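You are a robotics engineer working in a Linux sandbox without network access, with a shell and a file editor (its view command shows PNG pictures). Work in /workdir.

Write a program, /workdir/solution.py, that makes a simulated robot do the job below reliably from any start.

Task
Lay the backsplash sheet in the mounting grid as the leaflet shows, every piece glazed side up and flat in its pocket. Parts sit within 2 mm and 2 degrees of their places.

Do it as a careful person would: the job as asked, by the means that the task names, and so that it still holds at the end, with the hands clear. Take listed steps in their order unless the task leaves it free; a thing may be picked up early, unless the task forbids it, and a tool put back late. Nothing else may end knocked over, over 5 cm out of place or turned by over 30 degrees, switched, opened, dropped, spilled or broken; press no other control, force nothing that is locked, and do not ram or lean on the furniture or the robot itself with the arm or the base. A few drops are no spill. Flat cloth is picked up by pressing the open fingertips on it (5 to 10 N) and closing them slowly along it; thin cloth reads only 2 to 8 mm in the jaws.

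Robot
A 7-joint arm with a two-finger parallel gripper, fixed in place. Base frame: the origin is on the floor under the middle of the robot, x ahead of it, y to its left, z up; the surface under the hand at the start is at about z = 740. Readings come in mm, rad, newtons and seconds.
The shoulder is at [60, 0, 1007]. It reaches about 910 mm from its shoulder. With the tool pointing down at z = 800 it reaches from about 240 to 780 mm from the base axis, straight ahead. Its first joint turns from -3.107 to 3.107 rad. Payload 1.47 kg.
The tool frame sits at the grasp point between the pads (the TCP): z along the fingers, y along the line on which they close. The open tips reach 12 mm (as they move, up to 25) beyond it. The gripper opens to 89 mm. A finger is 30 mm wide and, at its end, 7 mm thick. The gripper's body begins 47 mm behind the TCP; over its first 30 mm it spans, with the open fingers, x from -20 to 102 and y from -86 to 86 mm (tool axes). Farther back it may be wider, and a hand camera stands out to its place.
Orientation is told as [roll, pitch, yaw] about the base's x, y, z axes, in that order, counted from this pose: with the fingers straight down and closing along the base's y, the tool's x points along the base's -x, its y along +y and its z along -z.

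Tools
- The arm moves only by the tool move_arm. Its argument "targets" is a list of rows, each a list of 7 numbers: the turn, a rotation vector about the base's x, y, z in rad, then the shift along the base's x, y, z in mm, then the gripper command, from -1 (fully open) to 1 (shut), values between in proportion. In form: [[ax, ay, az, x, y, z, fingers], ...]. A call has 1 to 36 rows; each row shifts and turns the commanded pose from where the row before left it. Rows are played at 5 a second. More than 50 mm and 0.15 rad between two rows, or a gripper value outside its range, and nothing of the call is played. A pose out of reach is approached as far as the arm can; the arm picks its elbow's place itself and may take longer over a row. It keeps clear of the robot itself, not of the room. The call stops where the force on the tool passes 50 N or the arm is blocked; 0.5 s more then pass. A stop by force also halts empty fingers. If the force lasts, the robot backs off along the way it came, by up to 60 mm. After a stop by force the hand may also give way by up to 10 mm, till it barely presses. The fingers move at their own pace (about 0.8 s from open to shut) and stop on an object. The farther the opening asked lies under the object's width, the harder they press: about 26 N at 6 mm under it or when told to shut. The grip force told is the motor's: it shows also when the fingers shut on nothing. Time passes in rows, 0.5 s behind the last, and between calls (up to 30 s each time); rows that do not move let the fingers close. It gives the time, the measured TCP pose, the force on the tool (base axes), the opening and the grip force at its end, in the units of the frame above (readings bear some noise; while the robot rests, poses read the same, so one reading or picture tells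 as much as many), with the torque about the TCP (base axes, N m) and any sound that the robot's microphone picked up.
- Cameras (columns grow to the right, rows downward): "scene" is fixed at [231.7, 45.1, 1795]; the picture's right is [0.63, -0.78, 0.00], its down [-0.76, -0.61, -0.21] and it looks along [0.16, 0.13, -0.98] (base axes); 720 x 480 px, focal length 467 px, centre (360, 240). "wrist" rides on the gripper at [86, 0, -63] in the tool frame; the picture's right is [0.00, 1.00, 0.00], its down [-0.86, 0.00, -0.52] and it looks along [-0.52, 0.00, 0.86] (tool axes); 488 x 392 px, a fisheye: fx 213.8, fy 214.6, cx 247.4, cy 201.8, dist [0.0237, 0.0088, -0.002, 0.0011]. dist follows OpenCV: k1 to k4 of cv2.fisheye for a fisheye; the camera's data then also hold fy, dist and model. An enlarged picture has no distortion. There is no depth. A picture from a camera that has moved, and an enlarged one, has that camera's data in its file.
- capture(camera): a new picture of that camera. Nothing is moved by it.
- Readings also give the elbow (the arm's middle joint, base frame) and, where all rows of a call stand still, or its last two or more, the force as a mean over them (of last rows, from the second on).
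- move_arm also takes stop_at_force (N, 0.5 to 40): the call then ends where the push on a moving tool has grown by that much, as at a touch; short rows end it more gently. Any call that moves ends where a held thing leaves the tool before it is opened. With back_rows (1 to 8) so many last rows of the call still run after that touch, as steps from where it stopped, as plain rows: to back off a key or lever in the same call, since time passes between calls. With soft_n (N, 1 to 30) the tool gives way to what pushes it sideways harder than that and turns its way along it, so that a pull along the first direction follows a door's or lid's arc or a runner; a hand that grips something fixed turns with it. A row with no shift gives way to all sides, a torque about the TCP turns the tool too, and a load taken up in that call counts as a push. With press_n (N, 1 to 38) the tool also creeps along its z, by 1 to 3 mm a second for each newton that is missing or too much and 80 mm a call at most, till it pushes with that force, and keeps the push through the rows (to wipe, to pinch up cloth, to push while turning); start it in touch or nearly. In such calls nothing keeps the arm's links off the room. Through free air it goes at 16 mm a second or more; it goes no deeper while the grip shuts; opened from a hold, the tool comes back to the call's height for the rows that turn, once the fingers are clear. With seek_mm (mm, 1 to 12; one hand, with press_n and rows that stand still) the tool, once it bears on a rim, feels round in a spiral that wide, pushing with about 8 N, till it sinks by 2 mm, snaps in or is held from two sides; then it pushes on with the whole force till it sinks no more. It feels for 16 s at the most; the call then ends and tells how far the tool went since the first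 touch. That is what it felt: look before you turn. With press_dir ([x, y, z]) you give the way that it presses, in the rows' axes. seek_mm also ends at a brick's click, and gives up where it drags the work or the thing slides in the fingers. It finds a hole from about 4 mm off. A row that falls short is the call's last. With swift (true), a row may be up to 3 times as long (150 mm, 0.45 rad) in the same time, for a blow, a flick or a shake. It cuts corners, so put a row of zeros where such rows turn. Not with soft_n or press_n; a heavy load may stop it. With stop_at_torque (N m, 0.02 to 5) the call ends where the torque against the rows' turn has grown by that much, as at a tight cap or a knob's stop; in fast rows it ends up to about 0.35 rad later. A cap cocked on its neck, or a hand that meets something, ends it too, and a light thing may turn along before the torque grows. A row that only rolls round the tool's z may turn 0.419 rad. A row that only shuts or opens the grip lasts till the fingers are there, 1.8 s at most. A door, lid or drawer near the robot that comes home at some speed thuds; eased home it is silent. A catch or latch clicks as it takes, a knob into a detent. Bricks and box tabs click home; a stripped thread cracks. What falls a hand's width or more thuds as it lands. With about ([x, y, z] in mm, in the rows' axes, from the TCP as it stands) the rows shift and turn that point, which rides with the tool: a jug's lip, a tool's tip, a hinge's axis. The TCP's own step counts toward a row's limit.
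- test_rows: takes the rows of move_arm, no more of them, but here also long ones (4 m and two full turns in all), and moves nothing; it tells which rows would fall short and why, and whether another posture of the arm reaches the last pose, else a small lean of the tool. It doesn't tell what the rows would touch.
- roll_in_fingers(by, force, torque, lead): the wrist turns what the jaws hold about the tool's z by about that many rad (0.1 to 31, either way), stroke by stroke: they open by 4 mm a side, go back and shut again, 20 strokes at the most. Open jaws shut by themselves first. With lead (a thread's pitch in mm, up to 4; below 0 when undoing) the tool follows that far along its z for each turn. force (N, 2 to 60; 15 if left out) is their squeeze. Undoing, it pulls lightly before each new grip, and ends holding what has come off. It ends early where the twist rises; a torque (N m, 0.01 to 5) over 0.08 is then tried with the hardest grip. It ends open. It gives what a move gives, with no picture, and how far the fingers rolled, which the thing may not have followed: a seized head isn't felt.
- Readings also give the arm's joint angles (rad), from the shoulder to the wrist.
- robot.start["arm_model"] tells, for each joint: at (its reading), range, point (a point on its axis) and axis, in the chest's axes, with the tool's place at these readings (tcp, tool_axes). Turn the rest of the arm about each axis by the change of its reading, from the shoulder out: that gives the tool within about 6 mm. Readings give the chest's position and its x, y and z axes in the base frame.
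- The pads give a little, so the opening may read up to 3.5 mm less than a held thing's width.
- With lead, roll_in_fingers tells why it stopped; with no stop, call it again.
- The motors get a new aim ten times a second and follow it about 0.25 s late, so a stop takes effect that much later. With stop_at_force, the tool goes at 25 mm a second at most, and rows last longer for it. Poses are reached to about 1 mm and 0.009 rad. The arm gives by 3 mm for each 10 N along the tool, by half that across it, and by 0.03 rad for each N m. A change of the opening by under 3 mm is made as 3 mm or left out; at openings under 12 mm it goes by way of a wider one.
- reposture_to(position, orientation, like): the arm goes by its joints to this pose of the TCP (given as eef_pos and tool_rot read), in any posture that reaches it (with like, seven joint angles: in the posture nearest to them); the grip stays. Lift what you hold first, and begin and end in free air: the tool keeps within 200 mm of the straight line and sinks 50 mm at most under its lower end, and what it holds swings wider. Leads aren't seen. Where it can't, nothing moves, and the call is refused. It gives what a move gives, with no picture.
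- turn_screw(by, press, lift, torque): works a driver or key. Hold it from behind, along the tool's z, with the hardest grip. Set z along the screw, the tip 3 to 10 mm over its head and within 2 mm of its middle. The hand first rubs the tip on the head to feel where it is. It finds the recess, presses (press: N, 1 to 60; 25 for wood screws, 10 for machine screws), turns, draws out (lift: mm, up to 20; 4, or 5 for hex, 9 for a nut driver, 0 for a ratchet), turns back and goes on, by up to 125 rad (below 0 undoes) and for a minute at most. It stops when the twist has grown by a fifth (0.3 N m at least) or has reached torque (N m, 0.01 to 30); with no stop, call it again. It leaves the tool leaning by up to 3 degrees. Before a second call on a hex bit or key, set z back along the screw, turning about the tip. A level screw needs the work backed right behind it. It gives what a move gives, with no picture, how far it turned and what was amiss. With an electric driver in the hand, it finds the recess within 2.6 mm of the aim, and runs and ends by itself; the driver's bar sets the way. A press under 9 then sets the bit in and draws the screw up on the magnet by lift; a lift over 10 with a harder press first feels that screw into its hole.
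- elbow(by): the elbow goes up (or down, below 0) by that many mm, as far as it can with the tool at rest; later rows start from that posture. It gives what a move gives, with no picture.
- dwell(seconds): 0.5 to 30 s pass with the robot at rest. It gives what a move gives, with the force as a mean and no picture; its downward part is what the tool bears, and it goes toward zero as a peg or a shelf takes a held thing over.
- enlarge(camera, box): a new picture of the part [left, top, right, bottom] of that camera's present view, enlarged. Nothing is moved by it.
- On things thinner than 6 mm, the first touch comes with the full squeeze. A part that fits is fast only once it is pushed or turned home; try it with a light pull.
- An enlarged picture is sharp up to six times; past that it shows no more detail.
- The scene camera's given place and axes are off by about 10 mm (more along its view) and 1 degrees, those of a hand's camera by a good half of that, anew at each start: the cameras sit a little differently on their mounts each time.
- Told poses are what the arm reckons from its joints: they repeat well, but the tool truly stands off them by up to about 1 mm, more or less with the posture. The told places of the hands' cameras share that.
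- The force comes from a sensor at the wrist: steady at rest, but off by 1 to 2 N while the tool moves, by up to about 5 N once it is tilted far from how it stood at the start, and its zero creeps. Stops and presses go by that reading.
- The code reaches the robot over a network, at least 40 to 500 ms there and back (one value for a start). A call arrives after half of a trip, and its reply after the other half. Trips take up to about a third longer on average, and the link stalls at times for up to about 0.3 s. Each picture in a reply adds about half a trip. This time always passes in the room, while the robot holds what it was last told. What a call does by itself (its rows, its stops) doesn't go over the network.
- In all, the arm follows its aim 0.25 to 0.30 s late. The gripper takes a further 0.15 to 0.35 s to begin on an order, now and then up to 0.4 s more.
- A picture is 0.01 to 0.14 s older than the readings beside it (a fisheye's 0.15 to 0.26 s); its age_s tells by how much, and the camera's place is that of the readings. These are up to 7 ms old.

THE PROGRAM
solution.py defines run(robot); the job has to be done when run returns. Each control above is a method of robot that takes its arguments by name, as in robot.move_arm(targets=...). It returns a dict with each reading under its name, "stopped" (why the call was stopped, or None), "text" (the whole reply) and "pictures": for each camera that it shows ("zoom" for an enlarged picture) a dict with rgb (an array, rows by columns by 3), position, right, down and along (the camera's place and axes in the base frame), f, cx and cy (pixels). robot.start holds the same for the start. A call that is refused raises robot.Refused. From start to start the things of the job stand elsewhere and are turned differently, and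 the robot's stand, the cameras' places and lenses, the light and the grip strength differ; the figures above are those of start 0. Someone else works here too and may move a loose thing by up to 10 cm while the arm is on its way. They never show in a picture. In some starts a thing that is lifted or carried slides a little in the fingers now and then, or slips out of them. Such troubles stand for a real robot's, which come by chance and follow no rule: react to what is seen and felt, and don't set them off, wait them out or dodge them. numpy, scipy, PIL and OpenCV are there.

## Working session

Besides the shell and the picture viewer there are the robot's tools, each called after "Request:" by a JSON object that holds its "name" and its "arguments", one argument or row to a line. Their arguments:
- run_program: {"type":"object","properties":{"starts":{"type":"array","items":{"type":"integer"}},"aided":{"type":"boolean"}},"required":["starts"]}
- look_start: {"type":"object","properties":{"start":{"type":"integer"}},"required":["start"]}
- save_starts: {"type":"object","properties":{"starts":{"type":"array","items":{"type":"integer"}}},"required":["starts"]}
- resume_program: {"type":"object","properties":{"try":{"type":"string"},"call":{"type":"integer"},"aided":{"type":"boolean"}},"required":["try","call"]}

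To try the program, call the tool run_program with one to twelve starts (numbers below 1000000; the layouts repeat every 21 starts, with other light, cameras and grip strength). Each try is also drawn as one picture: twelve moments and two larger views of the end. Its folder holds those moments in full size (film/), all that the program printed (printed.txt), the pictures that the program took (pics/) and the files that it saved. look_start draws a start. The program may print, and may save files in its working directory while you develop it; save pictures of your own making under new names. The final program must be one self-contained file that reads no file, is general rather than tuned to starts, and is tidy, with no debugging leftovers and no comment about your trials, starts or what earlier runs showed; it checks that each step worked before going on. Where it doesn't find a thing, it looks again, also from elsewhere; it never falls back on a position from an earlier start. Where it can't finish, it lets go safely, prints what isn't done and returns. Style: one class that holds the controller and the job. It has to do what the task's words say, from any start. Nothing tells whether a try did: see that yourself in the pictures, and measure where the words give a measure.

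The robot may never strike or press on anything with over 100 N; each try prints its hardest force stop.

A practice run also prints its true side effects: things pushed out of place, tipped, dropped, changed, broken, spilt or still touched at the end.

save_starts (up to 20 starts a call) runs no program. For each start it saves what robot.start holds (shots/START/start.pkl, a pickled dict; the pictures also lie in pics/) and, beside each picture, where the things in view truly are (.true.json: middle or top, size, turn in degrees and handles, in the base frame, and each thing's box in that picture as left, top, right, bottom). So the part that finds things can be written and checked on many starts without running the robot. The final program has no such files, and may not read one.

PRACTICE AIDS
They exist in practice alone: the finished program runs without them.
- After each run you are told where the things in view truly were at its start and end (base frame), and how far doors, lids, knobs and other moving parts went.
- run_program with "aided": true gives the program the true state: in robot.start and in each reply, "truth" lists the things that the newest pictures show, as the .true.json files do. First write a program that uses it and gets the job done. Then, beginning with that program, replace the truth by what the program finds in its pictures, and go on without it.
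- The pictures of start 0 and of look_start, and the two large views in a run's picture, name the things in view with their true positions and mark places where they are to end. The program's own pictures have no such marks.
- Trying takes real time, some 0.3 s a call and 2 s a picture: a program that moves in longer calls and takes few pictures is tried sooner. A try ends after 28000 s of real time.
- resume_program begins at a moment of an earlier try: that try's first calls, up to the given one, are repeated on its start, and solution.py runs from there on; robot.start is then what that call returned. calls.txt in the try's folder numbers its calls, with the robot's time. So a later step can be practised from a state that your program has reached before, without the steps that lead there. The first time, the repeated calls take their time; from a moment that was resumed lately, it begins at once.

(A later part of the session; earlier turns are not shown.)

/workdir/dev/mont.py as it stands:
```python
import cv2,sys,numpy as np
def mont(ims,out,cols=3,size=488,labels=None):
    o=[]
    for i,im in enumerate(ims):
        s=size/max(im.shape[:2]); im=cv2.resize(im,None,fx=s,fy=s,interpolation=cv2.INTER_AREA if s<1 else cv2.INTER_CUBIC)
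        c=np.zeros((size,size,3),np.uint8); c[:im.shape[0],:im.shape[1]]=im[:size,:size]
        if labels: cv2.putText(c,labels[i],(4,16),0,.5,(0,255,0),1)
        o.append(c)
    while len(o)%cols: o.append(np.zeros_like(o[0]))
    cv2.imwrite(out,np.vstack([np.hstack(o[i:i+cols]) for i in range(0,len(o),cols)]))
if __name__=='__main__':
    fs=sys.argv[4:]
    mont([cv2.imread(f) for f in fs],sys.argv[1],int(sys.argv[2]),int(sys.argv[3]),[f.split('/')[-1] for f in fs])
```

```bash
cd /workdir && cat src/e_plan.py; sed -n 195,260p src/b_arm.py
```

```text
    # ------------------------------------------------------------------ what lies where

    def laid_boxes(self):
        return [(self.grid @ p.place, SIZES[p.kind]) for p in self.pockets if p.filled]

    def piece_boxes(self, but=None):
        return self.laid_boxes() + [(p.frame, SIZES[p.kind]) for p in self.loose if p is not but]

    def boxes(self, but=None):
        """Everything that lies on the table, as (pose, size)."""
        return self.boards + self.grid_boxes() + self.piece_boxes(but)

    def over_grid(self, frame, margin):
        return self.ground(frame[None, :3, 3], self.grid_boxes(), margin)[0] > self.table

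    def ground(self, points, boxes, margin=0.0):
        """The height of what lies under points, or within a margin of there."""
        height = np.full(len(points), self.table)
        for frame, size in boxes:
            normal = frame[:3, 2]
            rise = (size[2] / 2 - (points - frame[:3, 3]) @ normal) / normal[2]
            local = (points + np.outer(rise, Z) - frame[:3, 3]) @ frame[:3, :2]
            over = np.all(np.abs(local) < np.divide(size[:2], 2) + margin, 1)
            top = np.minimum(points[:, 2] + rise, put(frame, corners(size))[:, 2].max())
            height[over] = np.maximum(height, top)[over]
        return height

    def headroom(self, points, boxes, margin):
        return (points[:, 2] - self.ground(points, boxes, margin)).min()

    @staticmethod
    def footprint(kind, spacing):
        """Points over a piece's underside, in its own frame."""
        length, width, height = SIZES[kind]
        return lattice(*[np.linspace(-side / 2, side / 2, int(side / spacing) + 2)
                         for side in (length, width)], [-height / 2])

    def resting(self, kind, frame, boxes, load=(0, 0)):
        """How a piece must lie at a place: with its loaded spot as low as the ground allows."""
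        local = self.footprint(kind, 4)
        flat = level(*frame[:3, 3], yaw_of(frame))
        under = self.ground(put(frame, local), boxes, -1.0)
        middle, *slope = linprog([1, *load], -np.c_[np.ones(len(local)), local[:, :2]], -under,
                                 bounds=[(None, None), (-0.5, 0.5), (-0.5, 0.5)]).x
        flat[2, 3] = middle + SIZES[kind][2] / 2
        return flat @ pose(axes=turn([np.arctan(slope[1]), -np.arctan(slope[0]), 0]))

    # ------------------------------------------------------------------ planning

    @staticmethod
    def spins(kind):
        """The turns that leave a piece looking the same."""
        length, width, _ = SIZES[kind]
        return [level(0, 0, 0, angle)
                for angle in np.arange(0, 6.28, np.pi / 2 if length == width else np.pi)]

    def grips(self, kind, pitches):
        """Ways to hold a piece across its width, as (cost, tool pose in its frame)."""
        length, width, height = SIZES[kind]
        options = []
        deepest = min(height - 2, 11)
        for shift, depth, pitch in lattice(np.array([0, 0.1, -0.1, 0.2, -0.2]) * min(length, 150),
                                           (deepest, deepest - 2, 4), pitches):
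            tips = pose((shift, 0, height / 2 - depth + 12 * abs(pitch)), TOOL_DOWN @ turn(Y * pitch))
            cost = 20 * abs(pitch) + abs(shift) / 8 + (deepest - depth) / 2
            options += [(cost, spin @ tips @ pose(-Z * self.tip(width))) for spin in self.spins(kind)]
        return sorted(options, key=lambda option: option[0])

    def can_take(self, kind, hand, boxes):
        """Whether the open jaws can come down to a pose."""
        opening = SIZES[kind][1] + JAW_PLAY
        if tilt_of(hand) > 0.6 or not self.within_reach(hand):
            return False
        way = [hand @ pose(-Z * back) for back in (0, 8, 25)]
        fingers = np.vstack([put(at, self.finger_points(opening)) for at in way])
        return (self.within_reach(way[-1], 1.0) and self.headroom(fingers, boxes, 2.0) > 0.8
                and all(self.clears_leaflet(at, opening) for at in way))

    def placing(self, kind, in_hand, place):
        """The best way to bring a held piece to a place, as (cost, piece's pose), or None.

        Far out the hand has to lean, and the piece goes in with one long edge first.
        """
        opening, load = SIZES[kind][1] + JAW_PLAY, put(in_hand, self.footprint(kind, 25))
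        grip = inverse(in_hand)
        along = X if abs(grip[0, 0]) > abs(grip[1, 0]) else Y
        for roll in np.arange(0, 0.26, 0.025):
            options = []
            for spin in self.spins(kind):
                for side in {roll, -roll}:
                    frame = place @ spin @ pose(axes=turn(along * side))
                    hand = frame @ grip
                    if self.within_reach(hand, 2.0) and self.clears_leaflet(hand, opening, load):
                        options.append((40 * roll + 0.3 * abs(self.twist(hand)), frame))
            if options:
                return min(options, key=lambda option: option[0])
        return None

    def plan_grip(self, piece, frame, pitches, pocket=None):
        """The best tool pose, in the piece's frame, to take it from a pose (and lay it); or None."""
        boxes, best, least = self.boxes(piece), None, np.inf
        for cost, grip in self.grips(piece.kind, pitches):
            if cost < least and self.can_take(piece.kind, frame @ grip, boxes):
                cost += 0.3 * abs(self.twist(frame @ grip))
                if pocket:
                    way = self.placing(piece.kind, inverse(grip), self.grid @ pocket.place)
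                    cost += way[0] if way else np.inf
                if cost < least:
                    best, least = grip, cost
        return best

    def on_table(self, point):
        """Whether a point is surely over the table: among the things on it, or beside the boards."""
        things = [put(frame, corners(size)) for frame, size in self.boxes()]
        things += [put(frame, corners(size)) + 90 * self.grid[:3, :3] @ way
                   for frame, size in self.boards for way in (X, Y, -X)]
        hull = cv2.convexHull(np.float32(np.vstack(things)[:, :2]))
        return cv2.pointPolygonTest(hull, (float(point[0]), float(point[1])), True) > 15

    def awkwardness(self, kind, frame, boxes):
        """The cost of the best square grip on a piece that lies so; infinite if there is none."""
        return next((cost for cost, grip in self.grips(kind, [0])
                     if self.within_reach(frame @ grip, 12.0)
                     and self.can_take(kind, frame @ grip, boxes)), np.inf)

    def lies_well(self, kind, frame, boxes):
        """A piece's pose lying flat and free at this place, or None if it can't lie so there."""
        room = (-28, -14, 0, 20) if kind == "fallen" else (0,)
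        points = put(frame, np.vstack([self.footprint(kind, 10) + Y * y for y in room]))
        support = self.ground(points, boxes, 4.0).max()
        carried = np.mean(self.ground(points, boxes) > support - 0.5)
        if support > self.table + BOARD_SIZE[2] + 1 or carried < 0.85:
            return None
        frame = level(*frame[:2, 3], support + SIZES[kind][2] / 2, yaw_of(frame))
        return frame if self.awkwardness(kind, frame, boxes) == 0 else None

    @staticmethod
    def press_spot(piece, way):
        """Where to press on a piece to slide it: its leading part or, if it leans, its raised part."""
        length, width, height = SIZES[piece.kind]
        inset = np.maximum(np.array([length, width]) / 2 - 9, 0)
        spot = unit(way - 8 * piece.frame[:3, 2] * (1, 1, 0)) @ piece.frame[:3, :2]
        spot *= min(inset / np.maximum(np.abs(spot), 1e-3)) if width > 20 else 0
        return np.r_[spot * (0.4 if tilt_of(piece.frame) < 0.05 else 1), height / 2]

    def sliding(self, piece, way, boxes):
        """The poses that a piece passes, 4 mm apart, as it is slid one way until it is blocked."""
        local, load = self.footprint(piece.kind, 4), self.press_spot(piece, way)[:2]
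        frame = piece.frame
        while True:
            frame = self.resting(piece.kind, frame, boxes, load)
            highest = self.ground(put(frame, local), boxes, -1.0).max()
            frame = moved(frame, way * 4)
            points = put(frame, local)
            under = self.ground(points, boxes, -1.0)
            climb = np.where(under > highest + 2, 0.5, 1 + 8 * np.tan(tilt_of(frame)))
            if np.any(under - points[:, 2] > climb):
                return
            yield frame

    def plan_slide(self, piece):
        """The best way to slide a piece to where it can be taken, or else nearer to the robot.

        Returns the spot to press on and the goal, or None.
        """
        kind, boxes, best, least = piece.kind, self.boxes(piece), None, 500
        inward = -heading(bearing(piece.frame[:3, 3]))
        angles = [yaw_of(self.grid) + angle for angle in np.radians(np.arange(0, 360, 12))]
        angles += [yaw_of(frame) + side * np.pi / 2 for frame, _ in self.boards for side in (1, -1)]
        for way in map(heading, angles + [angles[0] + np.pi / 2, angles[0] - np.pi / 2]):
            spot, earlier = self.press_spot(piece, way), np.inf
            cost = sum(120 for place, tried in self.slides
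                       if np.linalg.norm(place - piece.frame[:3, 3]) < 10 and tried @ way > 0.8)
            for frame in islice(self.sliding(piece, way, boxes), 1, 50, 2):
                cost += 8
                if cost >= least:
                    break
                frame = self.resting(kind, frame, boxes)
                now = self.awkwardness(kind, frame, boxes)
                shift = (frame[:3, 3] - piece.frame[:3, 3]) * (1, 1, 0)
                total = (cost + min(15 * max(now, earlier), max(500 - 2 * shift @ inward, 350))
                         + 150 * tilt_of(frame) + 60 * self.over_grid(frame, 0))
                earlier = now
                if (total < least and self.on_table(frame[:3, 3])
                        and self.plan_press(piece.frame, spot, shift) is not None):
                    best, least = (spot, frame), total
        return best

    def plan_press(self, frame, spot, shift, facing=None, quarters=(0, 2, 1, 3)):
        """A pose for the shut fingers to press on a spot of a piece and carry it along; or None.

        They grip best facing along the shift, but may be turned from that by quarter turns.
        """
        point = put(frame, spot)
        facing = np.arctan2(shift[1], shift[0]) if facing is None else facing
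        for lean in np.arange(0, 0.7, 0.05):
            for quarter in quarters:
                hand = self.posed(np.zeros(3), facing + quarter * np.pi / 2,
                                  lean * heading(bearing(point) - np.pi / 2))
                tips = self.shut_tips(hand)
                share = np.exp((tips @ frame[:3, 2]).min() - tips @ frame[:3, 2])
                hand = moved(hand, point - share @ tips / share.sum())
                way = [moved(hand, by) for by in (Z * 20, -Z * 4, shift, shift - Z * 12)]
                if all(self.within_reach(at, 6.0) and self.clears_leaflet(at, 0) for at in way):
                    return hand
        return None

    def plan_push(self, kind, frame, place):
        """Poses from and to which the shut fingers push in an edge that overhangs its pocket.

        They go a little too far, just over the height of the seated piece. Returns None if no such
        edge can be got at.
        """
        size, outline = np.array(SIZES[kind]), put(inverse(place), self.outline(kind, frame, 0))
        edges = [((outline @ out).max() - abs(size @ out) / 2, out)
                 for out in (SIDES[::2] if kind in BARS else SIDES)]
        for overhang, out in sorted(edges, key=lambda edge: -edge[0]):
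            spot, way = (out + Z) * size / 2 + Z * 1.3, place[:3, :3] @ out
            back = way * (overhang + 3)
            end = self.plan_press(place, spot, back, np.arctan2(way[1], way[0]), (1, 3))
            if overhang > 1.2 and end is not None:
                end = moved(end, way * ((put(place, spot) - self.shut_tips(end)) @ way).max())
                fingers = put(moved(end, back), self.finger_points(0))
                if self.headroom(fingers, self.grid_boxes() + self.laid_boxes(), 1.0) > 0.5:
                    return moved(end, back), moved(end, -2.5 * way)
        return None

            if all(np.hypot(*hand[:2, 3]) > 250 and self.clears_leaflet(hand, self.jaws, load, 2.0)
                   for hand in path):
                break
        else:
            raise RuntimeError("no way round the leaflet")
        stations = route + [goal]
        distinct = [b for a, b in zip([self.aim] + stations, stations)
                    if np.abs(a - b).max() > 1e-3]
        self.go(*(distinct or [goal]), stride=stride, **options)

    def settle(self, goal, tolerances):
        """Come down on a pose, again with a corrected aim until the joints stick close to it.

        Returns False if something is in the way.
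        """
        aim = goal
        for _ in range(5):
            met = not self.follow(aim @ pose(-Z * 6), aim, stride=6.0, stop_at_force=5)
            miss = offset(self.hand, goal)
            self.trail.append(miss)
            if met and miss[2] > 1:
                return False
            if np.all(np.abs(miss) < tolerances):
                break
            aim = nudged(aim, miss * 0.8)
        return True

    def touch(self, distance, force=2.0):
        """Move straight down until something is felt; returns whether it was."""
        return not self.follow(moved(self.aim, -Z * distance), stride=1.0, rest=0,
                               stop_at_force=force)

    def capture(self):
        """A wide picture of what lies round the hand and its load."""
        view = self.view_of(self.robot.capture(camera="wrist")["pictures"]["wrist"])
        if self.held:
            view.blockers.append((self.hand @ self.held.in_hand, np.add(SIZES[self.held.kind], 4)))
        return view

    def close_up(self, points):
        """An enlarged picture that takes in some points."""
        wide = SimpleNamespace(told=self.hand @ self.camera, lens=self.first_view.lens)
        pixels, size = self.project(wide, points), self.first_view.rgb.shape[1::-1]
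        low = np.clip(pixels.min(0), 0, np.subtract(size, 40))
        high = np.clip(pixels.max(0), low + 40, size)
        reply = self.robot.enlarge(camera="wrist", box=[int(v) for v in (*low, *high)])
        return self.view_of(reply["pictures"]["zoom"])

    def viewpoint(self, points, height, facing=None, aside=0.0):
        """A tool pose from which the camera looks down on some points from a height."""
        middle = points.mean(0)
        ahead = bearing(middle)
        facings = [ahead + angle for angle in (0, 0.8, -0.8, 1.6, -1.6)]
        for back in (0, 30, 60, 100, 150):
            for angle in ([] if facing is None else [facing]) + facings:
                for lean in (0.0, 0.1, 0.2, 0.3):
                    hand = self.posed(np.zeros(3), angle, lean * heading(ahead - np.pi / 2))
                    behind = max(0, ((points - middle) @ heading(angle)).max() - 0.25 * height)
                    eye = (middle + Z * height + behind * heading(angle) - back * heading(ahead)
                           + aside * heading(angle + np.pi / 2))
                    hand = moved(hand, eye - put(hand, self.camera[:3, 3]))
                    if self.within_reach(hand) and self.clears_leaflet(hand, self.jaws,
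                                                                       self.load(), 8.0):
                        return hand
        raise RuntimeError("no place to look from")
```

```bash
cd /workdir && sed -n 1,300p src/f_job.py
```

```text
    # ------------------------------------------------------------------ getting to know the bench

    def grid_outline(self, margin=20):
        return put(self.grid, corners((GRID_SIZE[0] + 2 * margin, GRID_SIZE[1] + 2 * margin, 0)))

    def overlook(self, point, facing, height):
        """Move the camera high over a point, tipped up so that it looks nearly straight down."""
        hand = self.posed(np.zeros(3), facing, 0.2 * heading(facing - np.pi / 2))
        eye = np.r_[point[:2], self.table + height]
        hand = moved(hand, eye - put(hand, self.camera[:3, 3]))
        return self.lifted(hand, 0)

    def search_grid(self):
        """Look round from high up until the grid is seen from right above it."""
        ahead = bearing(self.hand[:3, 3])
        for swing in (0, 0.6, -0.6, 1.2, -1.2):
            point = SHOULDER + 540 * heading(ahead + swing)
            for _ in range(3):
                self.reposture(self.overlook(point, bearing(point), 440))
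                view = self.capture()
                self.measure_cast(view)
                self.grid = self.spot_grid(view)
                if self.grid is None:
                    break
                if np.linalg.norm(self.grid[:2, 3] - point[:2]) < 120:
                    return
                point = self.grid[:3, 3]
        raise RuntimeError("the mounting grid isn't to be seen")

    def calibrate(self, views):
        """Fit the grid, and how the camera sits on the hand, to pictures from different poses."""
        self.grid, agreement = self.fit_grid(views, self.grid, (24, 12, 5, 3, 2),
                                             mount_leeway=[5, 5, 8, 0.012, 0.012, 0.012])
        if agreement < 0.8:
            raise RuntimeError("the pictures of the grid don't agree")

    def learn_bench(self):
        """Find the grid, calibrate the camera on it, survey the bench and feel its height."""
        self.mount, views = np.eye(4), []
        self.search_grid()
        facing = yaw_of(self.grid) + np.pi / 2
        for x, angle in ((0, 0), (70, 1.5), (-70, -1.5)):
            self.go(self.overlook(put(self.grid, (x, -10, 0)), facing + angle, 360), rest=2)
            views.append(self.close_up(self.grid_outline(30)))
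            self.calibrate(views)
        self.survey()

        self.jaws = 0.0
        for angle in (1.5, -1.5):
            spot = put(self.grid, (0, -40, self.tip(0) + 35))
            self.travel(self.posed(spot, facing + angle), rest=2)
            views.append(self.capture())
            if not self.track_grid(views[-1]):
                raise RuntimeError("the grid has been moved")
        self.go(moved(self.aim, -Z * 27), stop_at_force=4)
        if not self.touch(16):
            raise RuntimeError("the grid's floor wasn't felt")
        error = Z * (self.hand[2, 3] - self.tip(0) - self.grid[2, 3])
        self.go(moved(self.aim, Z * 70), rest=2)
        views.append(self.capture())
        if not self.track_grid(views[-1]):
            raise RuntimeError("the grid has been moved")
        self.table += error[2]
        self.grid = moved(self.grid, error)
        self.boards = [(moved(frame, error), size) for frame, size in self.boards]
        self.calibrate(views)

    def prepare(self):
        for _ in range(4):
            try:
                return self.learn_bench()
            except self.troubles as trouble:
                print(f"Looking again: {trouble}")
                self.follow(self.lifted(self.aim, self.table + 280))
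        raise RuntimeError("the grid couldn't be made out")

    def track_grid(self, *views, reaches=(5, 2.5, 1.5)):
        """Refine the grid's pose in pictures; returns whether the grid is still there."""
        frame, agreement = self.fit_grid(views, self.grid, reaches, (3, 3, 1e-3, 1e-5, 1e-5, 0.02),
                                         blockers=self.piece_boxes())
        self.debug = (offset(self.grid, frame), agreement)
        if agreement > 0.55:
            self.grid = frame
        return agreement > 0.55

    def refind_grid(self):
        """Look for the grid where it may have been moved to, from higher and higher up."""
        last = self.grid
        for height in (190, 260, 370):
            self.travel(self.viewpoint(put(last, corners((100, 100, 0))), height), rest=2)
            view = self.capture()
            self.grid = self.spot_grid(view)
            if self.grid is not None and self.track_grid(view, reaches=(12, 5, 2.5, 1.5)):
                return
            self.grid = last
        raise RuntimeError("the grid isn't where it was")

    def survey(self, shift=np.zeros(3)):
        """Look over the bench from three places and note the leaflet, boards and loose pieces."""
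        facing, views = yaw_of(self.grid) + np.pi / 2, []
        xs = (300, 0, -300) if put(inverse(self.grid), self.hand[:3, 3])[0] > 0 else (-300, 0, 300)
        for x in xs:
            point = put(self.grid, shift + (x, 10, 0))
            self.travel(self.overlook(point, facing, 375), rest=2)
            span = level(*self.eye_now()[:2], self.table, facing)
            views.append(self.close_up(put(span, lattice((-290, 270), (-190, 190), [0]))))
        if not self.track_grid(views[1], reaches=(8, 4, 2.5)):
            self.refind_grid()
        self.leaflet = self.find_leaflet(views) or self.leaflet
        self.boards = self.find_boards(views)
        self.loose, pieces = [], self.find_pieces(views)
        for piece in pieces:
            piece.frame = self.resting(piece.kind, piece.frame, self.boxes())
        self.loose = pieces

    def eye_now(self):
        return put(self.hand, self.camera[:3, 3])

    # ------------------------------------------------------------------ one piece

    def outline(self, kind, frame, margin):
        return put(frame, corners(np.add(SIZES[kind], (2 * margin, 2 * margin, 0))))

    def look_at(self, kind, frame, facing=None, aside=0.0):
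        """A close picture of a piece from above."""
        height = 140 + 0.15 * SIZES[kind][0]
        self.travel(self.viewpoint(self.outline(kind, frame, 6), height, facing, aside), rest=2)
        return self.close_up(self.outline(kind, frame, 16))

    def locate(self, piece, views, reaches):
        """Fit a loose piece: flat on what is under it if that suits the pictures, else freely."""
        length, width, height = SIZES[piece.kind]
        frame, agreement = self.fit_piece(views, piece.kind, piece.frame, reaches,
                                          (10, 10, 6, 0.25 if width > 20 else 0.06, 0.25, 0.3))
        self.debug = [frame, agreement]
        under = self.ground(put(frame, self.footprint(piece.kind, 10)), self.boxes(piece), -2.0)
        levels = set(np.round(under, 1))
        if np.any(np.isclose(under, self.grid[2, 3] + RIB_HEIGHT)):
            levels.add(self.grid[2, 3])
        free, needed = frame, agreement - 0.15
        slope = abs(free[2, 0]) if piece.kind in BARS else tilt_of(free)
        for z in levels:
            close = slope < 0.17 and abs(z + height / 2 - free[2, 3]) < 3 + length / 50
            if close or agreement < 0.85:
                flat = level(*free[:2, 3], z + height / 2, yaw_of(free))
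                flat, support = self.fit_piece(views, piece.kind, flat, (4, 2, 1.2),
                                               (3, 3, 0.15, 1e-4, 1e-4, 0.05))
                self.debug += [z, support]
                if support > (needed if close else max(needed, agreement + 0.1)):
                    frame, agreement, needed = flat, support, support
        sunk = -self.headroom(put(frame, self.footprint(piece.kind, 10)), self.laid_boxes(), -3.0)
        if agreement < 0.62 or sunk > 6:
            self.false_leads.append(piece)
            raise RuntimeError(f"the {piece.kind} piece isn't where it was seen")
        piece.frame = frame

    def examine(self, piece, pocket):
        """Look closely at a loose piece, also from both sides if one look may mislead."""
        grip = self.plan_grip(piece, piece.frame, [0], pocket)
        facing = None if grip is None else self.unposed(piece.frame @ grip)[3]
        self.jaws = SIZES[piece.kind][1] + JAW_PLAY
        views = [self.look_at(piece.kind, piece.frame, facing)]
        self.locate(piece, views, (12, 6, 3, 1.5))
        if tilt_of(piece.frame) > 0.01 or self.over_grid(piece.frame, 30) or piece.kind in BARS:
            facing = self.unposed(self.hand)[3]
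            views += [self.look_at(piece.kind, piece.frame, facing, aside) for aside in (45, -45)]
            if piece.kind == "liner":
                self.check_side(piece, views)
            self.locate(piece, views, (8, 4, 2.5, 1.5))
        return views

    def check_side(self, piece, views):
        """Note it if the liner lies on its side."""
        lying = self.resting(piece.kind, piece.frame, self.boxes(piece))
        for spin in self.spins(piece.kind):
            frame, agreement = self.fit_piece(views, "fallen", lying @ spin, (8, 4, 2.5, 1.5),
                                              (10, 10, 6, 0.06, 0.25, 0.3))
            if agreement > 0.6 and self.shows_back(views, frame):
                piece.kind, piece.frame = "fallen", frame

    def bring_fingers(self, hand):
        """Shut the fingers and bring them a little way over a pose."""
        self.jaws = 0.0
        near = np.linalg.norm(self.aim[:2, 3] - hand[:2, 3]) < 30
        turning = abs(self.twist(hand) - self.twist(self.aim)) > 0.3
        (self.go if near and not turning else self.travel)(moved(hand, Z * 20))

    def feel(self, kind, frame, spot, shift=np.zeros(3), give=0.0):
        """Touch a spot of a piece, which may give way by so much, with the shut fingers.

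        Returns how much higher the spot was than thought, or None if nothing was felt.
        """
        facing = None if shift.any() else self.unposed(self.aim)[3]
        hand = self.plan_press(frame, spot, shift, facing)
        if hand is None:
            raise RuntimeError(f"the {kind} piece is out of reach")
        self.bring_fingers(hand)
        if self.follow(moved(hand, Z * 7), stop_at_force=4, rest=0) and not self.touch(13 + give):
            return None
        return (self.shut_tips(self.hand) - self.shut_tips(hand))[:, 2].mean()

    def drag(self, force, shift, stride=4.0):
        """Press on what the fingers touch, carry it along and rise."""
        pressing = dict(press_n=force, press_dir=[0, 0, -1], stop_at_force=force + 10)
        self.follow(self.aim, rest=2, **pressing)
        self.follow(moved(self.aim, shift), stride=stride, **pressing)
        self.go(moved(self.aim, Z * 20), stride=10.0)

    def push(self, start, end):
        """Come down beside a piece, push it until the fingers truly stand at a pose, and rise."""
        self.bring_fingers(start)
        way = unit(end[:3, 3] - start[:3, 3])
        free = self.settle(start, (2, 1, 0.6, 0.02, 0.02, 0.03))
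        for _ in range(4):
            missing = (end[:3, 3] - self.hand[:3, 3]) @ way
            if free and missing > 0.4:
                free = self.follow(moved(self.aim, way * missing), stride=2.0, stop_at_force=5)
        self.go(moved(self.aim, Z * 20 - way * 2), stride=10.0)

    def slide(self, piece):
        """Slide a piece to where it can be taken; returns False if there is no such place."""
        plan = self.plan_slide(piece)
        if plan is None:
            return False
        spot, goal = plan
        shift = (goal[:3, 3] - piece.frame[:3, 3]) * (1, 1, 0)
        self.slides.append((piece.frame[:3, 3], unit(shift)))
        give = max(self.headroom(put(piece.frame, [spot * (1, 1, -1)]), self.boxes(piece), 0), 0)
        if self.feel(piece.kind, piece.frame, spot, shift, give) is None:
            raise RuntimeError(f"the {piece.kind} piece wasn't felt")
        self.drag(5, shift)
        piece.frame = goal
        return True

    def roll_over(self, piece):
        """Roll the fallen liner onto its back, with a pad's rubber edge just past its middle."""
        _, width, height = SIZES[piece.kind]
        self.jaws = width + 14
        spot = put(piece.frame, (0, 2 - self.jaws / 2, height / 2 + self.tip(self.jaws) + 3))
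        hands = [self.posed(spot, yaw_of(piece.frame @ spin)) for spin in self.spins(piece.kind)]
        hand = min(hands, key=lambda hand: abs(self.twist(hand)))
        self.travel(moved(hand, Z * 10))
        if not (self.settle(hand, (3, 0.6, 1, 0.02, 0.02, 0.03)) and self.touch(6)):
            raise RuntimeError("the liner wasn't felt")
        self.drag(5, piece.frame[:3, 1] * (width + 1), stride=2.0)
        piece.frame = moved(piece.frame, piece.frame[:3, 1] * 0.6 * width)

    def approach(self, piece, grip):
        """Bring the open jaws over a piece."""
        self.jaws = SIZES[piece.kind][1] + JAW_PLAY
        above = piece.frame @ grip @ pose(-Z * 25)
        if np.linalg.norm(offset(self.aim, above) * (1, 1, 1, 100, 100, 100)) > 10:
            self.travel(above, rest=2)

    def pick(self, piece, grip):
        """Take a piece and lift it off."""
        kind, width = piece.kind, SIZES[piece.kind][1]
        self.approach(piece, grip)
        if not self.settle(piece.frame @ grip, (1.5, 1.0, 0.45, 0.012, 0.012, 0.02)):
            raise RuntimeError(f"something is in the way of taking the {kind} piece")
        self.set_jaws(max(width - 8, 0))
        if abs(self.reading["opening"] - width + 1) > 3:
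            raise RuntimeError(f"the jaws missed the {kind} piece")
        self.loose = [other for other in self.loose if other is not piece]
        self.held = piece
        piece.in_hand = self.squared(inverse(self.hand) @ piece.frame)
        self.check_hold(HOLDS[:1])
        self.go(moved(self.aim, Z * 6), stride=6.0)

    def squared(self, in_hand):
        """A piece's pose in the hand once the pads have centred it and laid its sides flat."""
        across = in_hand[:3, :2] @ np.round(in_hand[1, :2])
        result = pose(axes=turn(np.cross(across, Y)) @ in_hand[:3, :3])
        return moved(result, (in_hand[0, 3], np.median(self.centres), in_hand[2, 3]))

    def check_hold(self, holds=HOLDS):
        """Measure how the held piece sits in the fingers, where it may have slid."""
        piece = self.held
        if not self.holding():
            raise RuntimeError(f"the {piece.kind} piece has slipped out")
        before = self.hand @ piece.in_hand
        view = self.close_up(self.outline(piece.kind, before, 14))
        if piece.kind not in BARS:
            view.blockers = []
        order = [0, 1, 2, 3, 4, 5] if abs(piece.in_hand[1, 1]) > 0.7 else [1, 0, 2, 4, 3, 5]
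        best = 0.4
        self.debug = []
        for handicap, reaches, leeway in holds:
            frame, agreement = self.fit_piece([view], piece.kind, before, reaches,
                                              np.take(leeway, order))
            score = agreement - handicap - 0.08 * abs(offset(before, frame)[order[0]])
            self.debug += [offset(before, frame)[order][[0, 2, 4]] * (1, 1, 57.3), score]
            if score > best:
                best, piece.in_hand = score, inverse(self.hand) @ frame
        self.centres.append(piece.in_hand[1, 3])

    def let_go(self):
        """Open just enough and rise off the piece, which is loose again until it is checked."""
        piece, self.held = self.held, None
        self.set_jaws(SIZES[piece.kind][1] + JAW_PLAY)
```

```bash
cd /workdir && sed -n 300,570p src/f_job.py; cat src/z_dev.py
```

```text
        self.set_jaws(SIZES[piece.kind][1] + JAW_PLAY)
        self.go(moved(self.aim, Z * 20), stride=10.0, rest=0)
        return piece

    def hover(self, place):
        """The tool pose that holds the piece just over a place, or None if there is none."""
        way = self.placing(self.held.kind, self.held.in_hand, place)
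        if way is None:
            return None
        hand = way[1] @ inverse(self.held.in_hand)
        return self.lifted(hand, self.ground(put(hand, self.load()), self.boxes(), 12).max() + 6)

    def rim_viewpoint(self, hand):
        """A tool pose near another, from which the camera sees the grid's rim on its own side."""
        way = heading(self.unposed(hand)[3])
        rim = (self.grid_outline(0) @ way).max()
        missing = max(rim - 25 - put(hand, self.camera[:3, 3]) @ way, 0)
        for rise in (0, 30, 60):
            spot = moved(hand, way * max(missing - 0.4 * rise, 0))
            height = self.ground(put(spot, self.load()), self.boxes(), 30).max() + CLEARANCE
            spot = self.lifted(spot, height + rise)
            if self.within_reach(spot, 1.0) and self.clears_leaflet(spot, self.jaws, self.load()):
                return spot
        return self.lifted(hand, self.table + 110)

    def line_up(self, pocket):
        """Bring the held piece over its pocket by sight; returns the tool's pose for laying it."""
        for _ in range(4):
            above = self.hover(self.grid @ pocket.place)
            if above is None:
                return None
            self.travel(self.rim_viewpoint(above), rest=2)
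            views = [self.capture()]
            if self.track_grid(*views):
                self.travel(above, rest=2)
                self.check_hold()
                views.append(self.capture())
            if len(views) == 1 or not self.track_grid(*views):
                self.refind_grid()
                continue
            way = self.placing(self.held.kind, self.held.in_hand, self.grid @ pocket.place)
            if way is None:
                return None
            goal = way[1] @ inverse(self.held.in_hand)
            if np.linalg.norm(offset(self.hand, goal)[:2]) < 15:
                return goal
        raise RuntimeError("the pocket couldn't be lined up")

    def insert(self, pocket):
        """Lower the held piece into its pocket as far as the fingers can go with it."""
        length, width, _ = SIZES[self.held.kind]
        fingers = np.vstack([self.finger_points(width + play) for play in (0, JAW_PLAY)])
        tolerances = (0.4, 0.4, 0.7, 0.02, 0.01, 0.6 / length)
        for _ in range(3):
            goal = self.line_up(pocket)
            if goal is None:
                return False
            bottom = put(goal, self.load())[:, 2].min() - self.grid[2, 3]
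            room = self.headroom(put(goal, fingers), self.grid_boxes() + self.laid_boxes(), 0.5)
            lowest = max(-bottom - 0.5, 0.5 - room)
            ready = max(RIB_HEIGHT + 1.5 - bottom, lowest)
            if not self.settle(moved(goal, Z * ready), tolerances):
                self.settle(moved(goal, Z * (ready + 4)), tolerances)
            met = self.touch(self.hand[2, 3] - goal[2, 3] - lowest, 4.0)
            miss = self.hand[:3, 3] - goal[:3, 3]
            self.debug = (offset(goal, self.hand), met, lowest, 'try', _)
            if bottom + miss[2] < RIB_HEIGHT - 1.5 or not met and np.hypot(*miss[:2]) < 1.1:
                break
        pocket.blocked = met and bottom + miss[2] > max(RIB_HEIGHT, bottom + lowest) + 2.5
        if pocket.blocked:
            raise RuntimeError(f"something lies in the pocket for the {pocket.kind} piece")
        return True

    def set_down(self):
        """Put the held piece on the nearest free spot of a board."""
        piece, boxes = self.held, self.boxes()
        now = self.hand @ piece.in_hand
        steps = np.arange(-100, 101, 20)
        spots = [spot for frame, _ in self.boards for spot in put(frame, lattice(steps, steps, [0]))]
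        for spot in sorted(spots, key=lambda spot: np.linalg.norm(spot - now[:3, 3])):
            for angle in np.radians([0, 30, -30, 60, -60, 90]):
                place = self.lies_well(piece.kind, level(*spot, yaw_of(now) + angle), boxes)
                above = None if place is None else self.hover(place)
                if above is not None:
                    self.travel(above)
                    self.touch(40, 3.0)
                    piece.frame = place
                    self.loose.append(self.let_go())
                    return
        raise RuntimeError(f"no free spot for the {piece.kind} piece")

    def shows(self, view, kind, frame):
        """Whether a piece's face has the colour of its glaze in a picture."""
        points = self.face_points(kind, frame)
        rgb = self.sample(view, points)[self.visible(view, points)]
        self.debug = len(rgb) and self.glaze_measure(view, kind, frame)(rgb).mean()
        return len(rgb) > 0 and self.glaze_measure(view, kind, frame)(rgb).mean() > 0.35

    def confirm(self, pocket):
        """Feel and see that a piece lies flat in its pocket; work it in with a fingertip if not."""
        kind = pocket.kind
        for nudges in range(5):
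            place = self.grid @ pocket.place
            proud = self.feel(kind, place, Z * SIZES[kind][2] / 2)
            self.go(moved(self.aim, Z * 15), stride=15.0, rest=0)
            pocket.blocked = proud is not None and proud > SEATED
            if proud is None or proud < -2.5:
                break
            facing = self.unposed(self.hand)[3]
            if not pocket.blocked:
                return any(self.shows(self.look_at(kind, place, facing, aside), kind, place)
                           for aside in (0, 60, -60))
            view = self.look_at(kind, place, facing)
            frame, agreement = self.fit_piece([view], kind, moved(place, Z * proud), (8, 4, 2.5, 1.5),
                                              (4, 4, 3, 0.1, 0.05, 0.05), self.piece_boxes())
            if (agreement < 0.55 or nudges == 4 or proud > RIB_HEIGHT + 3
                    or not self.track_grid(self.capture())):
                break
            self.work_in(kind, frame, self.grid @ pocket.place)
        return False

    def work_in(self, kind, frame, place):
        """Bring a piece that lies on the ribs over its pocket: by a push if it can, or by a drag."""
        push, home = self.plan_push(kind, frame, place), (place - frame)[:3, 3] * (1, 1, 0)
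        stroke = home + 8 * unit(home)
        if push:
            self.push(*push)
        elif self.feel(kind, frame, Z * SIZES[kind][2] / 2, stroke) is not None:
            self.drag(9, stroke)

    # ------------------------------------------------------------------ the job

    def choose(self, pocket):
        """The piece to go on with: whatever lies over the pocket, else the handiest of its kind."""
        place = self.grid @ pocket.place
        pieces = [piece for piece in self.loose if self.covers(
            pocket.kind, place, put(piece.frame, self.footprint(piece.kind, 8)), 0).any()]
        if pocket.blocked and not pieces:
            pieces = [SimpleNamespace(kind=pocket.kind, frame=moved(place, Z * 3), score=0)]
        pocket.blocked = False
        pieces = pieces or [piece for piece in self.loose if piece.kind == pocket.kind]
        if not pieces:
            raise RuntimeError(f"no loose {pocket.kind} piece is in sight")
        return max(pieces, key=lambda piece: piece.frame[2, 3] / 20 + piece.score
                   - np.linalg.norm(piece.frame[:3, 3] - SHOULDER) / 300)

    def attempt(self, pocket):
        """One go at filling a pocket, at clearing it, or at making a piece easier to take."""
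        kind, piece = pocket.kind, self.choose(pocket)
        views = self.examine(piece, pocket)
        if piece.kind == "fallen":
            return self.set_upright(piece)
        if piece.kind != kind:
            return self.relocate(piece, self.carry_aside, self.slide)
        self.visits.append(piece.frame[:3, 3])
        visits = np.sum(np.linalg.norm(self.visits - piece.frame[:3, 3], axis=1) < 8)
        usable = PITCHES if kind in BARS else PITCHES[:3]
        grip = self.plan_grip(piece, piece.frame, usable, pocket) if visits % 3 else None
        home = self.pocket_at(kind, piece.frame, 10)
        if home and home.kind == kind and not home.filled:
            proud = offset(self.grid @ home.place, piece.frame)[2]
            if proud < (RIB_HEIGHT + 2 if grip is None else SEATED):
                self.loose = [other for other in self.loose if other is not piece]
                return self.sign_off(home)
        if grip is not None:
            self.approach(piece, grip)
            views.append(self.close_up(self.outline(kind, piece.frame, 10)))
            self.locate(piece, views, (4, 2.5, 1.5))
            if not self.can_take(kind, piece.frame @ grip, self.boxes(piece)):
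                grip = self.plan_grip(piece, piece.frame, usable, pocket)
        if grip is None:
            return self.relocate(piece, self.slide, self.carry_aside)
        self.pick(piece, grip)
        if not self.insert(pocket):
            return self.set_down()
        self.let_go()
        return self.sign_off(pocket)

    def sign_off(self, pocket):
        pocket.filled = self.confirm(pocket)
        if not pocket.filled:
            raise RuntimeError(f"the {pocket.kind} piece didn't go into its pocket")

    def carry_aside(self, piece):
        """Take a piece in any way and put it on a free spot; returns False if there is no grip."""
        grip = self.plan_grip(piece, piece.frame, PITCHES)
        if grip is not None:
            self.pick(piece, grip)
            self.set_down()
        return grip is not None

    @staticmethod
    def relocate(piece, *means):
        """Bring a piece elsewhere by the first means that suits it."""
        if not any(way(piece) for way in means):
            raise RuntimeError(f"the {piece.kind} piece can't be taken as it lies")

    def set_upright(self, piece):
        """One step toward turning the fallen liner glazed side up; it is looked at anew after it."""
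        if self.lies_well(piece.kind, piece.frame, self.boxes(piece)) is not None:
            self.roll_over(piece)
        else:
            self.relocate(piece, self.carry_aside, self.slide)
        piece.kind = "liner"

    def free_hand(self):
        """After a mishap: put down what is still held, and rise."""
        if self.holding():
            with suppress(*self.troubles):
                self.set_down()
        holding, self.held = self.holding(), None
        if holding:
            self.touch(60, 3.0)
        self.jaws = min(max(self.jaws, self.reading["opening"] + JAW_PLAY), FULL_OPENING)
        self.follow(self.aim, self.lifted(self.aim, self.table + 70))

    def fill(self, pocket):
        """Fill a pocket; after each mishap the bench is looked over anew, from other places."""
        lost = False
        for number in range(12):
            try:
                if lost:
                    self.survey(45 * heading(2.4 * number))
                if abs(self.reading["joint angles"][2]) > 0.6:
                    self.go(self.lifted(self.aim, self.table + 120))
                    self.reposture(self.aim)
                lost = False
                self.attempt(pocket)
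            except self.troubles as trouble:
                print(f"Looking again: {trouble}")
                self.free_hand()
                lost = True
            if pocket.filled:
                return
        raise RuntimeError(f"a {pocket.kind} piece couldn't be laid")

    def inspect(self):
        """Look over the whole sheet; returns whether every piece is still in its pocket."""
        facing, doubtful = yaw_of(self.grid) + np.pi / 2, self.pockets
        for x in (0, 110, -110):
            self.travel(self.overlook(put(self.grid, (x, -10, 0)), facing, 320), rest=2)
            view = self.close_up(self.grid_outline(30))
            if not self.track_grid(view):
                self.refind_grid()
            doubtful = [p for p in doubtful if not self.shows(view, p.kind, self.grid @ p.place)]
            if not doubtful:
                return True
        for pocket in doubtful:
            pocket.filled = False
        return False

    def run(self):
        try:
            self.prepare()
            for _ in range(3):
                for pocket in self.pockets:
                    if not pocket.filled:
                        self.fill(pocket)
                if self.inspect():
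                    break
                self.survey()
        except self.troubles as trouble:
            print(f"Stopped: {trouble}")
        self.free_hand()
        missing = [pocket.kind for pocket in self.pockets if not pocket.filled]
        print(f"Not laid: {', '.join(missing)}" if missing else "The sheet is laid.")


def run(robot):
    SheetLayer(robot).run()


import pickle as _pk, traceback as _tb
np.set_printoptions(precision=2, suppress=True, linewidth=200)
_LOG = []
def _f(v):
    if isinstance(v, np.ndarray) and v.shape == (6,): return str(v * [1, 1, 1, 57.3, 57.3, 57.3])
    if isinstance(v, np.ndarray) and v.shape == (4, 4): return '%s yaw%.1f tilt%.1f' % (v[:3, 3], np.degrees(yaw_of(v)), np.degrees(tilt_of(v)))
    if isinstance(v, (tuple, list)): return ' '.join(_f(x) for x in v)
    if isinstance(v, (float, np.floating)): return '%.2f' % v
    return str(v)
_OUT = []
def _say(*a): _OUT.append(' '.join(_f(x) for x in a))
def print(*a):
    import builtins
    builtins.print(*a); _say('!!', *a)
class Dev(SheetLayer):
    debug = None
    def view_of(self, picture):
        v = super().view_of(picture); v.n = len(_LOG)
        _LOG.append(dict(pic=picture, r={k: x for k, x in self.reading.items() if k not in ('pictures', 'text', 'arm_model')}, fits=[]))
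        return v
    def fit_piece(self, views, kind, frame, reaches, leeway, blockers=()):
        r = super().fit_piece(views, kind, frame, reaches, leeway, blockers)
        _LOG[views[-1].n]['fits'].append(dict(kind=kind, views=[v.n for v in views], frame=frame, reaches=reaches, leeway=leeway, blockers=blockers, out=r, mount=self.mount, cast=self.cast))
        return r
    def fit_grid(self, views, frame, reaches, *a, **k):
        m = self.mount
        r = super().fit_grid(views, frame, reaches, *a, **k)
        _LOG[views[-1].n]['fits'].append(dict(kind='grid', views=[v.n for v in views], frame=frame, reaches=reaches, a=a, k=k, out=r, mount=self.mount, mount0=m, cast=self.cast))
        if 'mount_leeway' in k: _say('   cal', r, offset(np.eye(4), self.mount))
        return r
    def follow(self, *a, **k):
        ok = super().follow(*a, **k)
        if not ok and 'changed by as much' not in str(self.reading['stopped']): _say('   stop:', (self.reading['stopped'] or 'REACH')[:70], self.hand[:3, 3], np.array(self.reading['force']))
        return ok
    def settle(self, goal, *a):
        self.trail = []; r = super().settle(goal, *a); _say('   settle', r, [m[:3] for m in self.trail[:-1]], offset(goal, self.hand)); return r
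def _wrap(name, show):
    base = getattr(SheetLayer, name)
    def f(self, *a, **k):
        self.debug = None
        try: r = base(self, *a, **k)
        except RuntimeError as e:
            _say('  ', name, 'RAISED', e, self.debug if name == 'locate' else self.hand[:3, 3], '#%d' % (len(_LOG) - 1)); raise
        _say('  ', name, show(self, a, r), '#%d' % (len(_LOG) - 1))
        return r
    setattr(Dev, name, f)
_wrap('spot_grid', lambda s, a, r: (r, s.debug))
_wrap('learn_bench', lambda s, a, r: s.table)
_wrap('track_grid', lambda s, a, r: s.debug)
_wrap('find_pieces', lambda s, a, r: ('trim*', [(k, [c[0] for c in v[:4]]) for k, v in s.debug.items()]))
_wrap('locate', lambda s, a, r: (a[0].kind, a[0].frame, '| free', s.debug))
_wrap('check_hold', lambda s, a, r: (s.debug, 'in hand', s.held.in_hand[:3, 3]))
_wrap('insert', lambda s, a, r: s.debug)
_wrap('confirm', lambda s, a, r: (r, s.debug))
_wrap('feel', lambda s, a, r: r)
_wrap('drag', lambda s, a, r: a[1])
_wrap('inspect', lambda s, a, r: r)
_wrap('pick', lambda s, a, r: (a[1][:3, 3], 'pitch', float(np.degrees(tilt_of(a[1]))), 'open', s.reading['opening'], s.reading['grasp_force'], s.held.in_hand[:3, 3]))
_wrap('set_down', lambda s, a, r: '')
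_wrap('push', lambda s, a, r: (a[1][:3,3]-a[0][:3,3], s.hand[:3,3]-a[1][:3,3]))
_wrap('roll_over', lambda s, a, r: '')
_wrap('shows_back', lambda s, a, r: (r, s.debug))
_wrap('plan_slide', lambda s, a, r: r)

_wrap('fill', lambda s, a, r: ('=====', a[0].kind, 't', s.reading['time_s'], np.array(s.reading['joint angles'])[[0, 2, 4, 6]]))
def run(robot):
    j = Dev(robot)
    try: j.run()
    except Exception: print(_tb.format_exc())
    _pk.dump(dict(log=_LOG, grid=j.grid, table=j.table, leaflet=j.leaflet, boards=j.boards), open('log.pkl', 'wb'))
    open('dev.txt', 'w').write('\n'.join(_OUT) + '\n')
```

```bash
cd /workdir && cat dev/show.py; head -30 runs/035_start54/dev.txt | cut -c1-250; python3 dev/show.py 035_start54 3 420 11 11r 15 15r 27 39
```

```text
import sys,pickle,glob,numpy as np,cv2
sys.path.insert(0,'/workdir/dev')
from mont import mont
def load():
    src=''.join(open(f'/workdir/src/{p}.py').read() for p in 'a_head b_arm c_see d_find e_plan f_job'.split())
    g={}; exec(compile(src,'sol','exec'),g); return g
g=load(); globals().update({k:v for k,v in g.items() if not k.startswith('__')})
np.set_printoptions(precision=2,suppress=True,linewidth=200)
def D(v): return v*[1,1,1,57.3,57.3,57.3]
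class Run:
    def __init__(s,n):
        s.dir=sorted(glob.glob(f'/workdir/runs/{int(n):03d}_*' if str(n).isdigit() else f'/workdir/runs/{n}'))[0]
        d=pickle.load(open(s.dir+'/log.pkl','rb')); s.d=d; s.L=d['log']
        j=s.j=SheetLayer.__new__(SheetLayer); j.table=d['table']; j.grid=d['grid']; j.leaflet=d['leaflet']; j.boards=d['boards']; j.loose=[]; j.false_leads=[]; j.held=None; j.pockets=[]
        f=[f for e in s.L for f in e['fits']][-1]; j.mount=f['mount']; j.cast=f['cast']
    def view(s,i):
        s.j.reading=s.L[i]['r']; return s.j.view_of(s.L[i]['pic'])
    def redo(s,f,**over):
        f=dict(f,**over); j=s.j; j.mount=f.get('mount0',f['mount']); j.cast=f['cast']; V=[s.view(i) for i in f['views']]
        if f['kind']=='grid': r=j.fit_grid(V,f['frame'],f['reaches'],*f['a'],**f['k'])
        else: r=j.fit_piece(V,f['kind'],f['frame'],f['reaches'],f['leeway'],f['blockers'])
        return V,r
    def draw(s,i,k=-1,size=640):
        e=s.L[i]; im=e['pic']['rgb'][...,::-1]; sc=size/im.shape[1]; im=cv2.resize(im,None,fx=sc,fy=sc,interpolation=cv2.INTER_CUBIC)
        if not e['fits']: return im
        f=e['fits'][k]; V,(T,q)=s.redo(f); j=s.j; v=V[-1]
        for vv,rows in j.marks:
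            if vv is not v or not len(rows): continue
            C=v.told@j.mount; P=put(T,rows[:,:3]); n=rows[:,3:6]@C[:3,:3].T
            miss=np.sum(n*(P-C[:3,3]),1)+rows[:,6]
            for p,m,er in zip(j.project(v,P+n*(rows[:,6]-miss)[:,None]),miss,rows[:,7]):
                cv2.circle(im,tuple(np.int32(((p+.5)*sc-.5)*16)),20,(0,255,0) if abs(m)<3.5*er else (0,0,255),-1,cv2.LINE_AA,4)
        sz=SIZES.get(f['kind'],(232,276,0)); c=np.array([[-1,-1,1],[1,-1,1],[1,1,1],[-1,1,1],[-1,-1,1]])*np.array(sz)/2
        P=np.concatenate([np.linspace(c[a],c[a+1],12) for a in range(4)])
        cv2.polylines(im,[np.int32(np.clip((j.project(v,put(T,P))+.5)*sc-.5,-1e4,1e4)*16)],False,(255,0,255),1,cv2.LINE_AA,4)
        return im
if __name__=='__main__':
    R=Run(sys.argv[1]); ids=sys.argv[4:]; size=int(sys.argv[3])
    ims=[R.L[int(i[:-1])]['pic']['rgb'][...,::-1].copy() if i.endswith('r') else R.draw(int(i),size=size) for i in ids]
    mont(ims,'/workdir/tmp/m.png',int(sys.argv[2]),size,ids)
   spot_grid [398.4 440.4 752. ] yaw-45.0 tilt0.0 0.93 #1
   cal [400.82 439.86 752.  ] yaw-43.7 tilt0.0 1.00 [-0.12  0.38 -2.05  0.43  0.53  0.21]
   cal [403.71 436.33 752.  ] yaw-43.7 tilt0.0 1.00 [ 4.37  1.07 -1.76  0.48  0.52  0.26]
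   cal [403.88 435.54 752.  ] yaw-42.6 tilt0.0 1.00 [ 5.2   1.66 -1.43  0.49  0.89 -0.75]
   track_grid [-0.13 -0.71 -0.   -0.   -0.    0.  ] 1.00 #7
   find_pieces trim* trim 0.65 0.10 liner 0.84 0.22 0.18 0.18 teal 0.94 0.91 0.91 cream 0.96 0.96 0.93 0.13 red 0.92 0.90 amber 0.93 0.81 #7
   track_grid [-0.77  0.43  0.    0.   -0.   -0.04] 1.00 #8
   track_grid [ 1.38 -0.48 -0.   -0.   -0.    0.12] 1.00 #9
   track_grid [-0.11 -0.1  -0.   -0.    0.   -0.03] 1.00 #10
   cal [403.65 435.37 752.24] yaw-42.8 tilt0.0 0.99 [ 5.09  2.9  -1.31  0.63  0.79 -0.53]
   learn_bench 740.24 #10
   locate RAISED the trim piece isn't where it was seen [757.11 217.51 749.78] yaw25.5 tilt11.3 1.00 740.20 0.75 #11
!! Looking again: the trim piece isn't where it was seen
   track_grid [ 0.3  -0.35 -0.    0.    0.   -0.03] 1.00 #14
   find_pieces trim* trim 0.30 liner 0.85 0.15 0.13 0.13 teal 0.95 0.91 0.89 cream 0.93 0.92 0.92 0.11 red 0.94 0.93 amber 0.92 0.86 #14
   locate RAISED the trim piece isn't where it was seen [756.31 217.24 753.28] yaw25.6 tilt10.3 1.00 752.20 0.70 #15
!! Looking again: the trim piece isn't where it was seen
   track_grid [-0.34  0.7   0.    0.   -0.    0.  ] 1.00 #18
   find_pieces trim* trim 0.12 liner 0.88 0.20 0.20 0.19 teal 0.94 0.93 0.92 cream 0.98 0.98 0.92 0.13 red 0.90 0.89 amber 0.91 0.75 #18
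   locate RAISED the trim piece isn't where it was seen [755.8  216.72 750.53] yaw25.4 tilt9.2 1.00 740.20 0.75 #19
!! Looking again: the trim piece isn't where it was seen
   track_grid [-0.26 -0.59 -0.    0.    0.   -0.02] 1.00 #22
   find_pieces trim* trim 0.08 liner 0.48 0.14 0.12 0.12 teal 0.92 0.90 0.84 cream 0.95 0.94 0.93 0.15 red 0.94 0.90 amber 0.95 0.78 #22
   locate RAISED the trim piece isn't where it was seen [755.79 216.49 748.86] yaw25.5 tilt9.4 1.00 740.20 0.75 #23
!! Looking again: the trim piece isn't where it was seen
   track_grid [0.35 0.03 0.   0.   0.   0.02] 1.00 #26
   find_pieces trim* trim 0.02 liner 0.84 0.26 0.23 0.19 teal 0.96 0.94 0.89 cream 0.95 0.92 0.90 0.18 red 0.93 0.92 amber 0.90 0.81 #26
   locate RAISED the trim piece isn't where it was seen [756.28 216.91 752.56] yaw25.6 tilt10.8 1.00 752.20 0.75 740.20 0.75 #27
!! Looking again: the trim piece isn't where it was seen
   track_grid [ 0.02 -0.09  0.    0.    0.    0.  ] 1.00 #30
```

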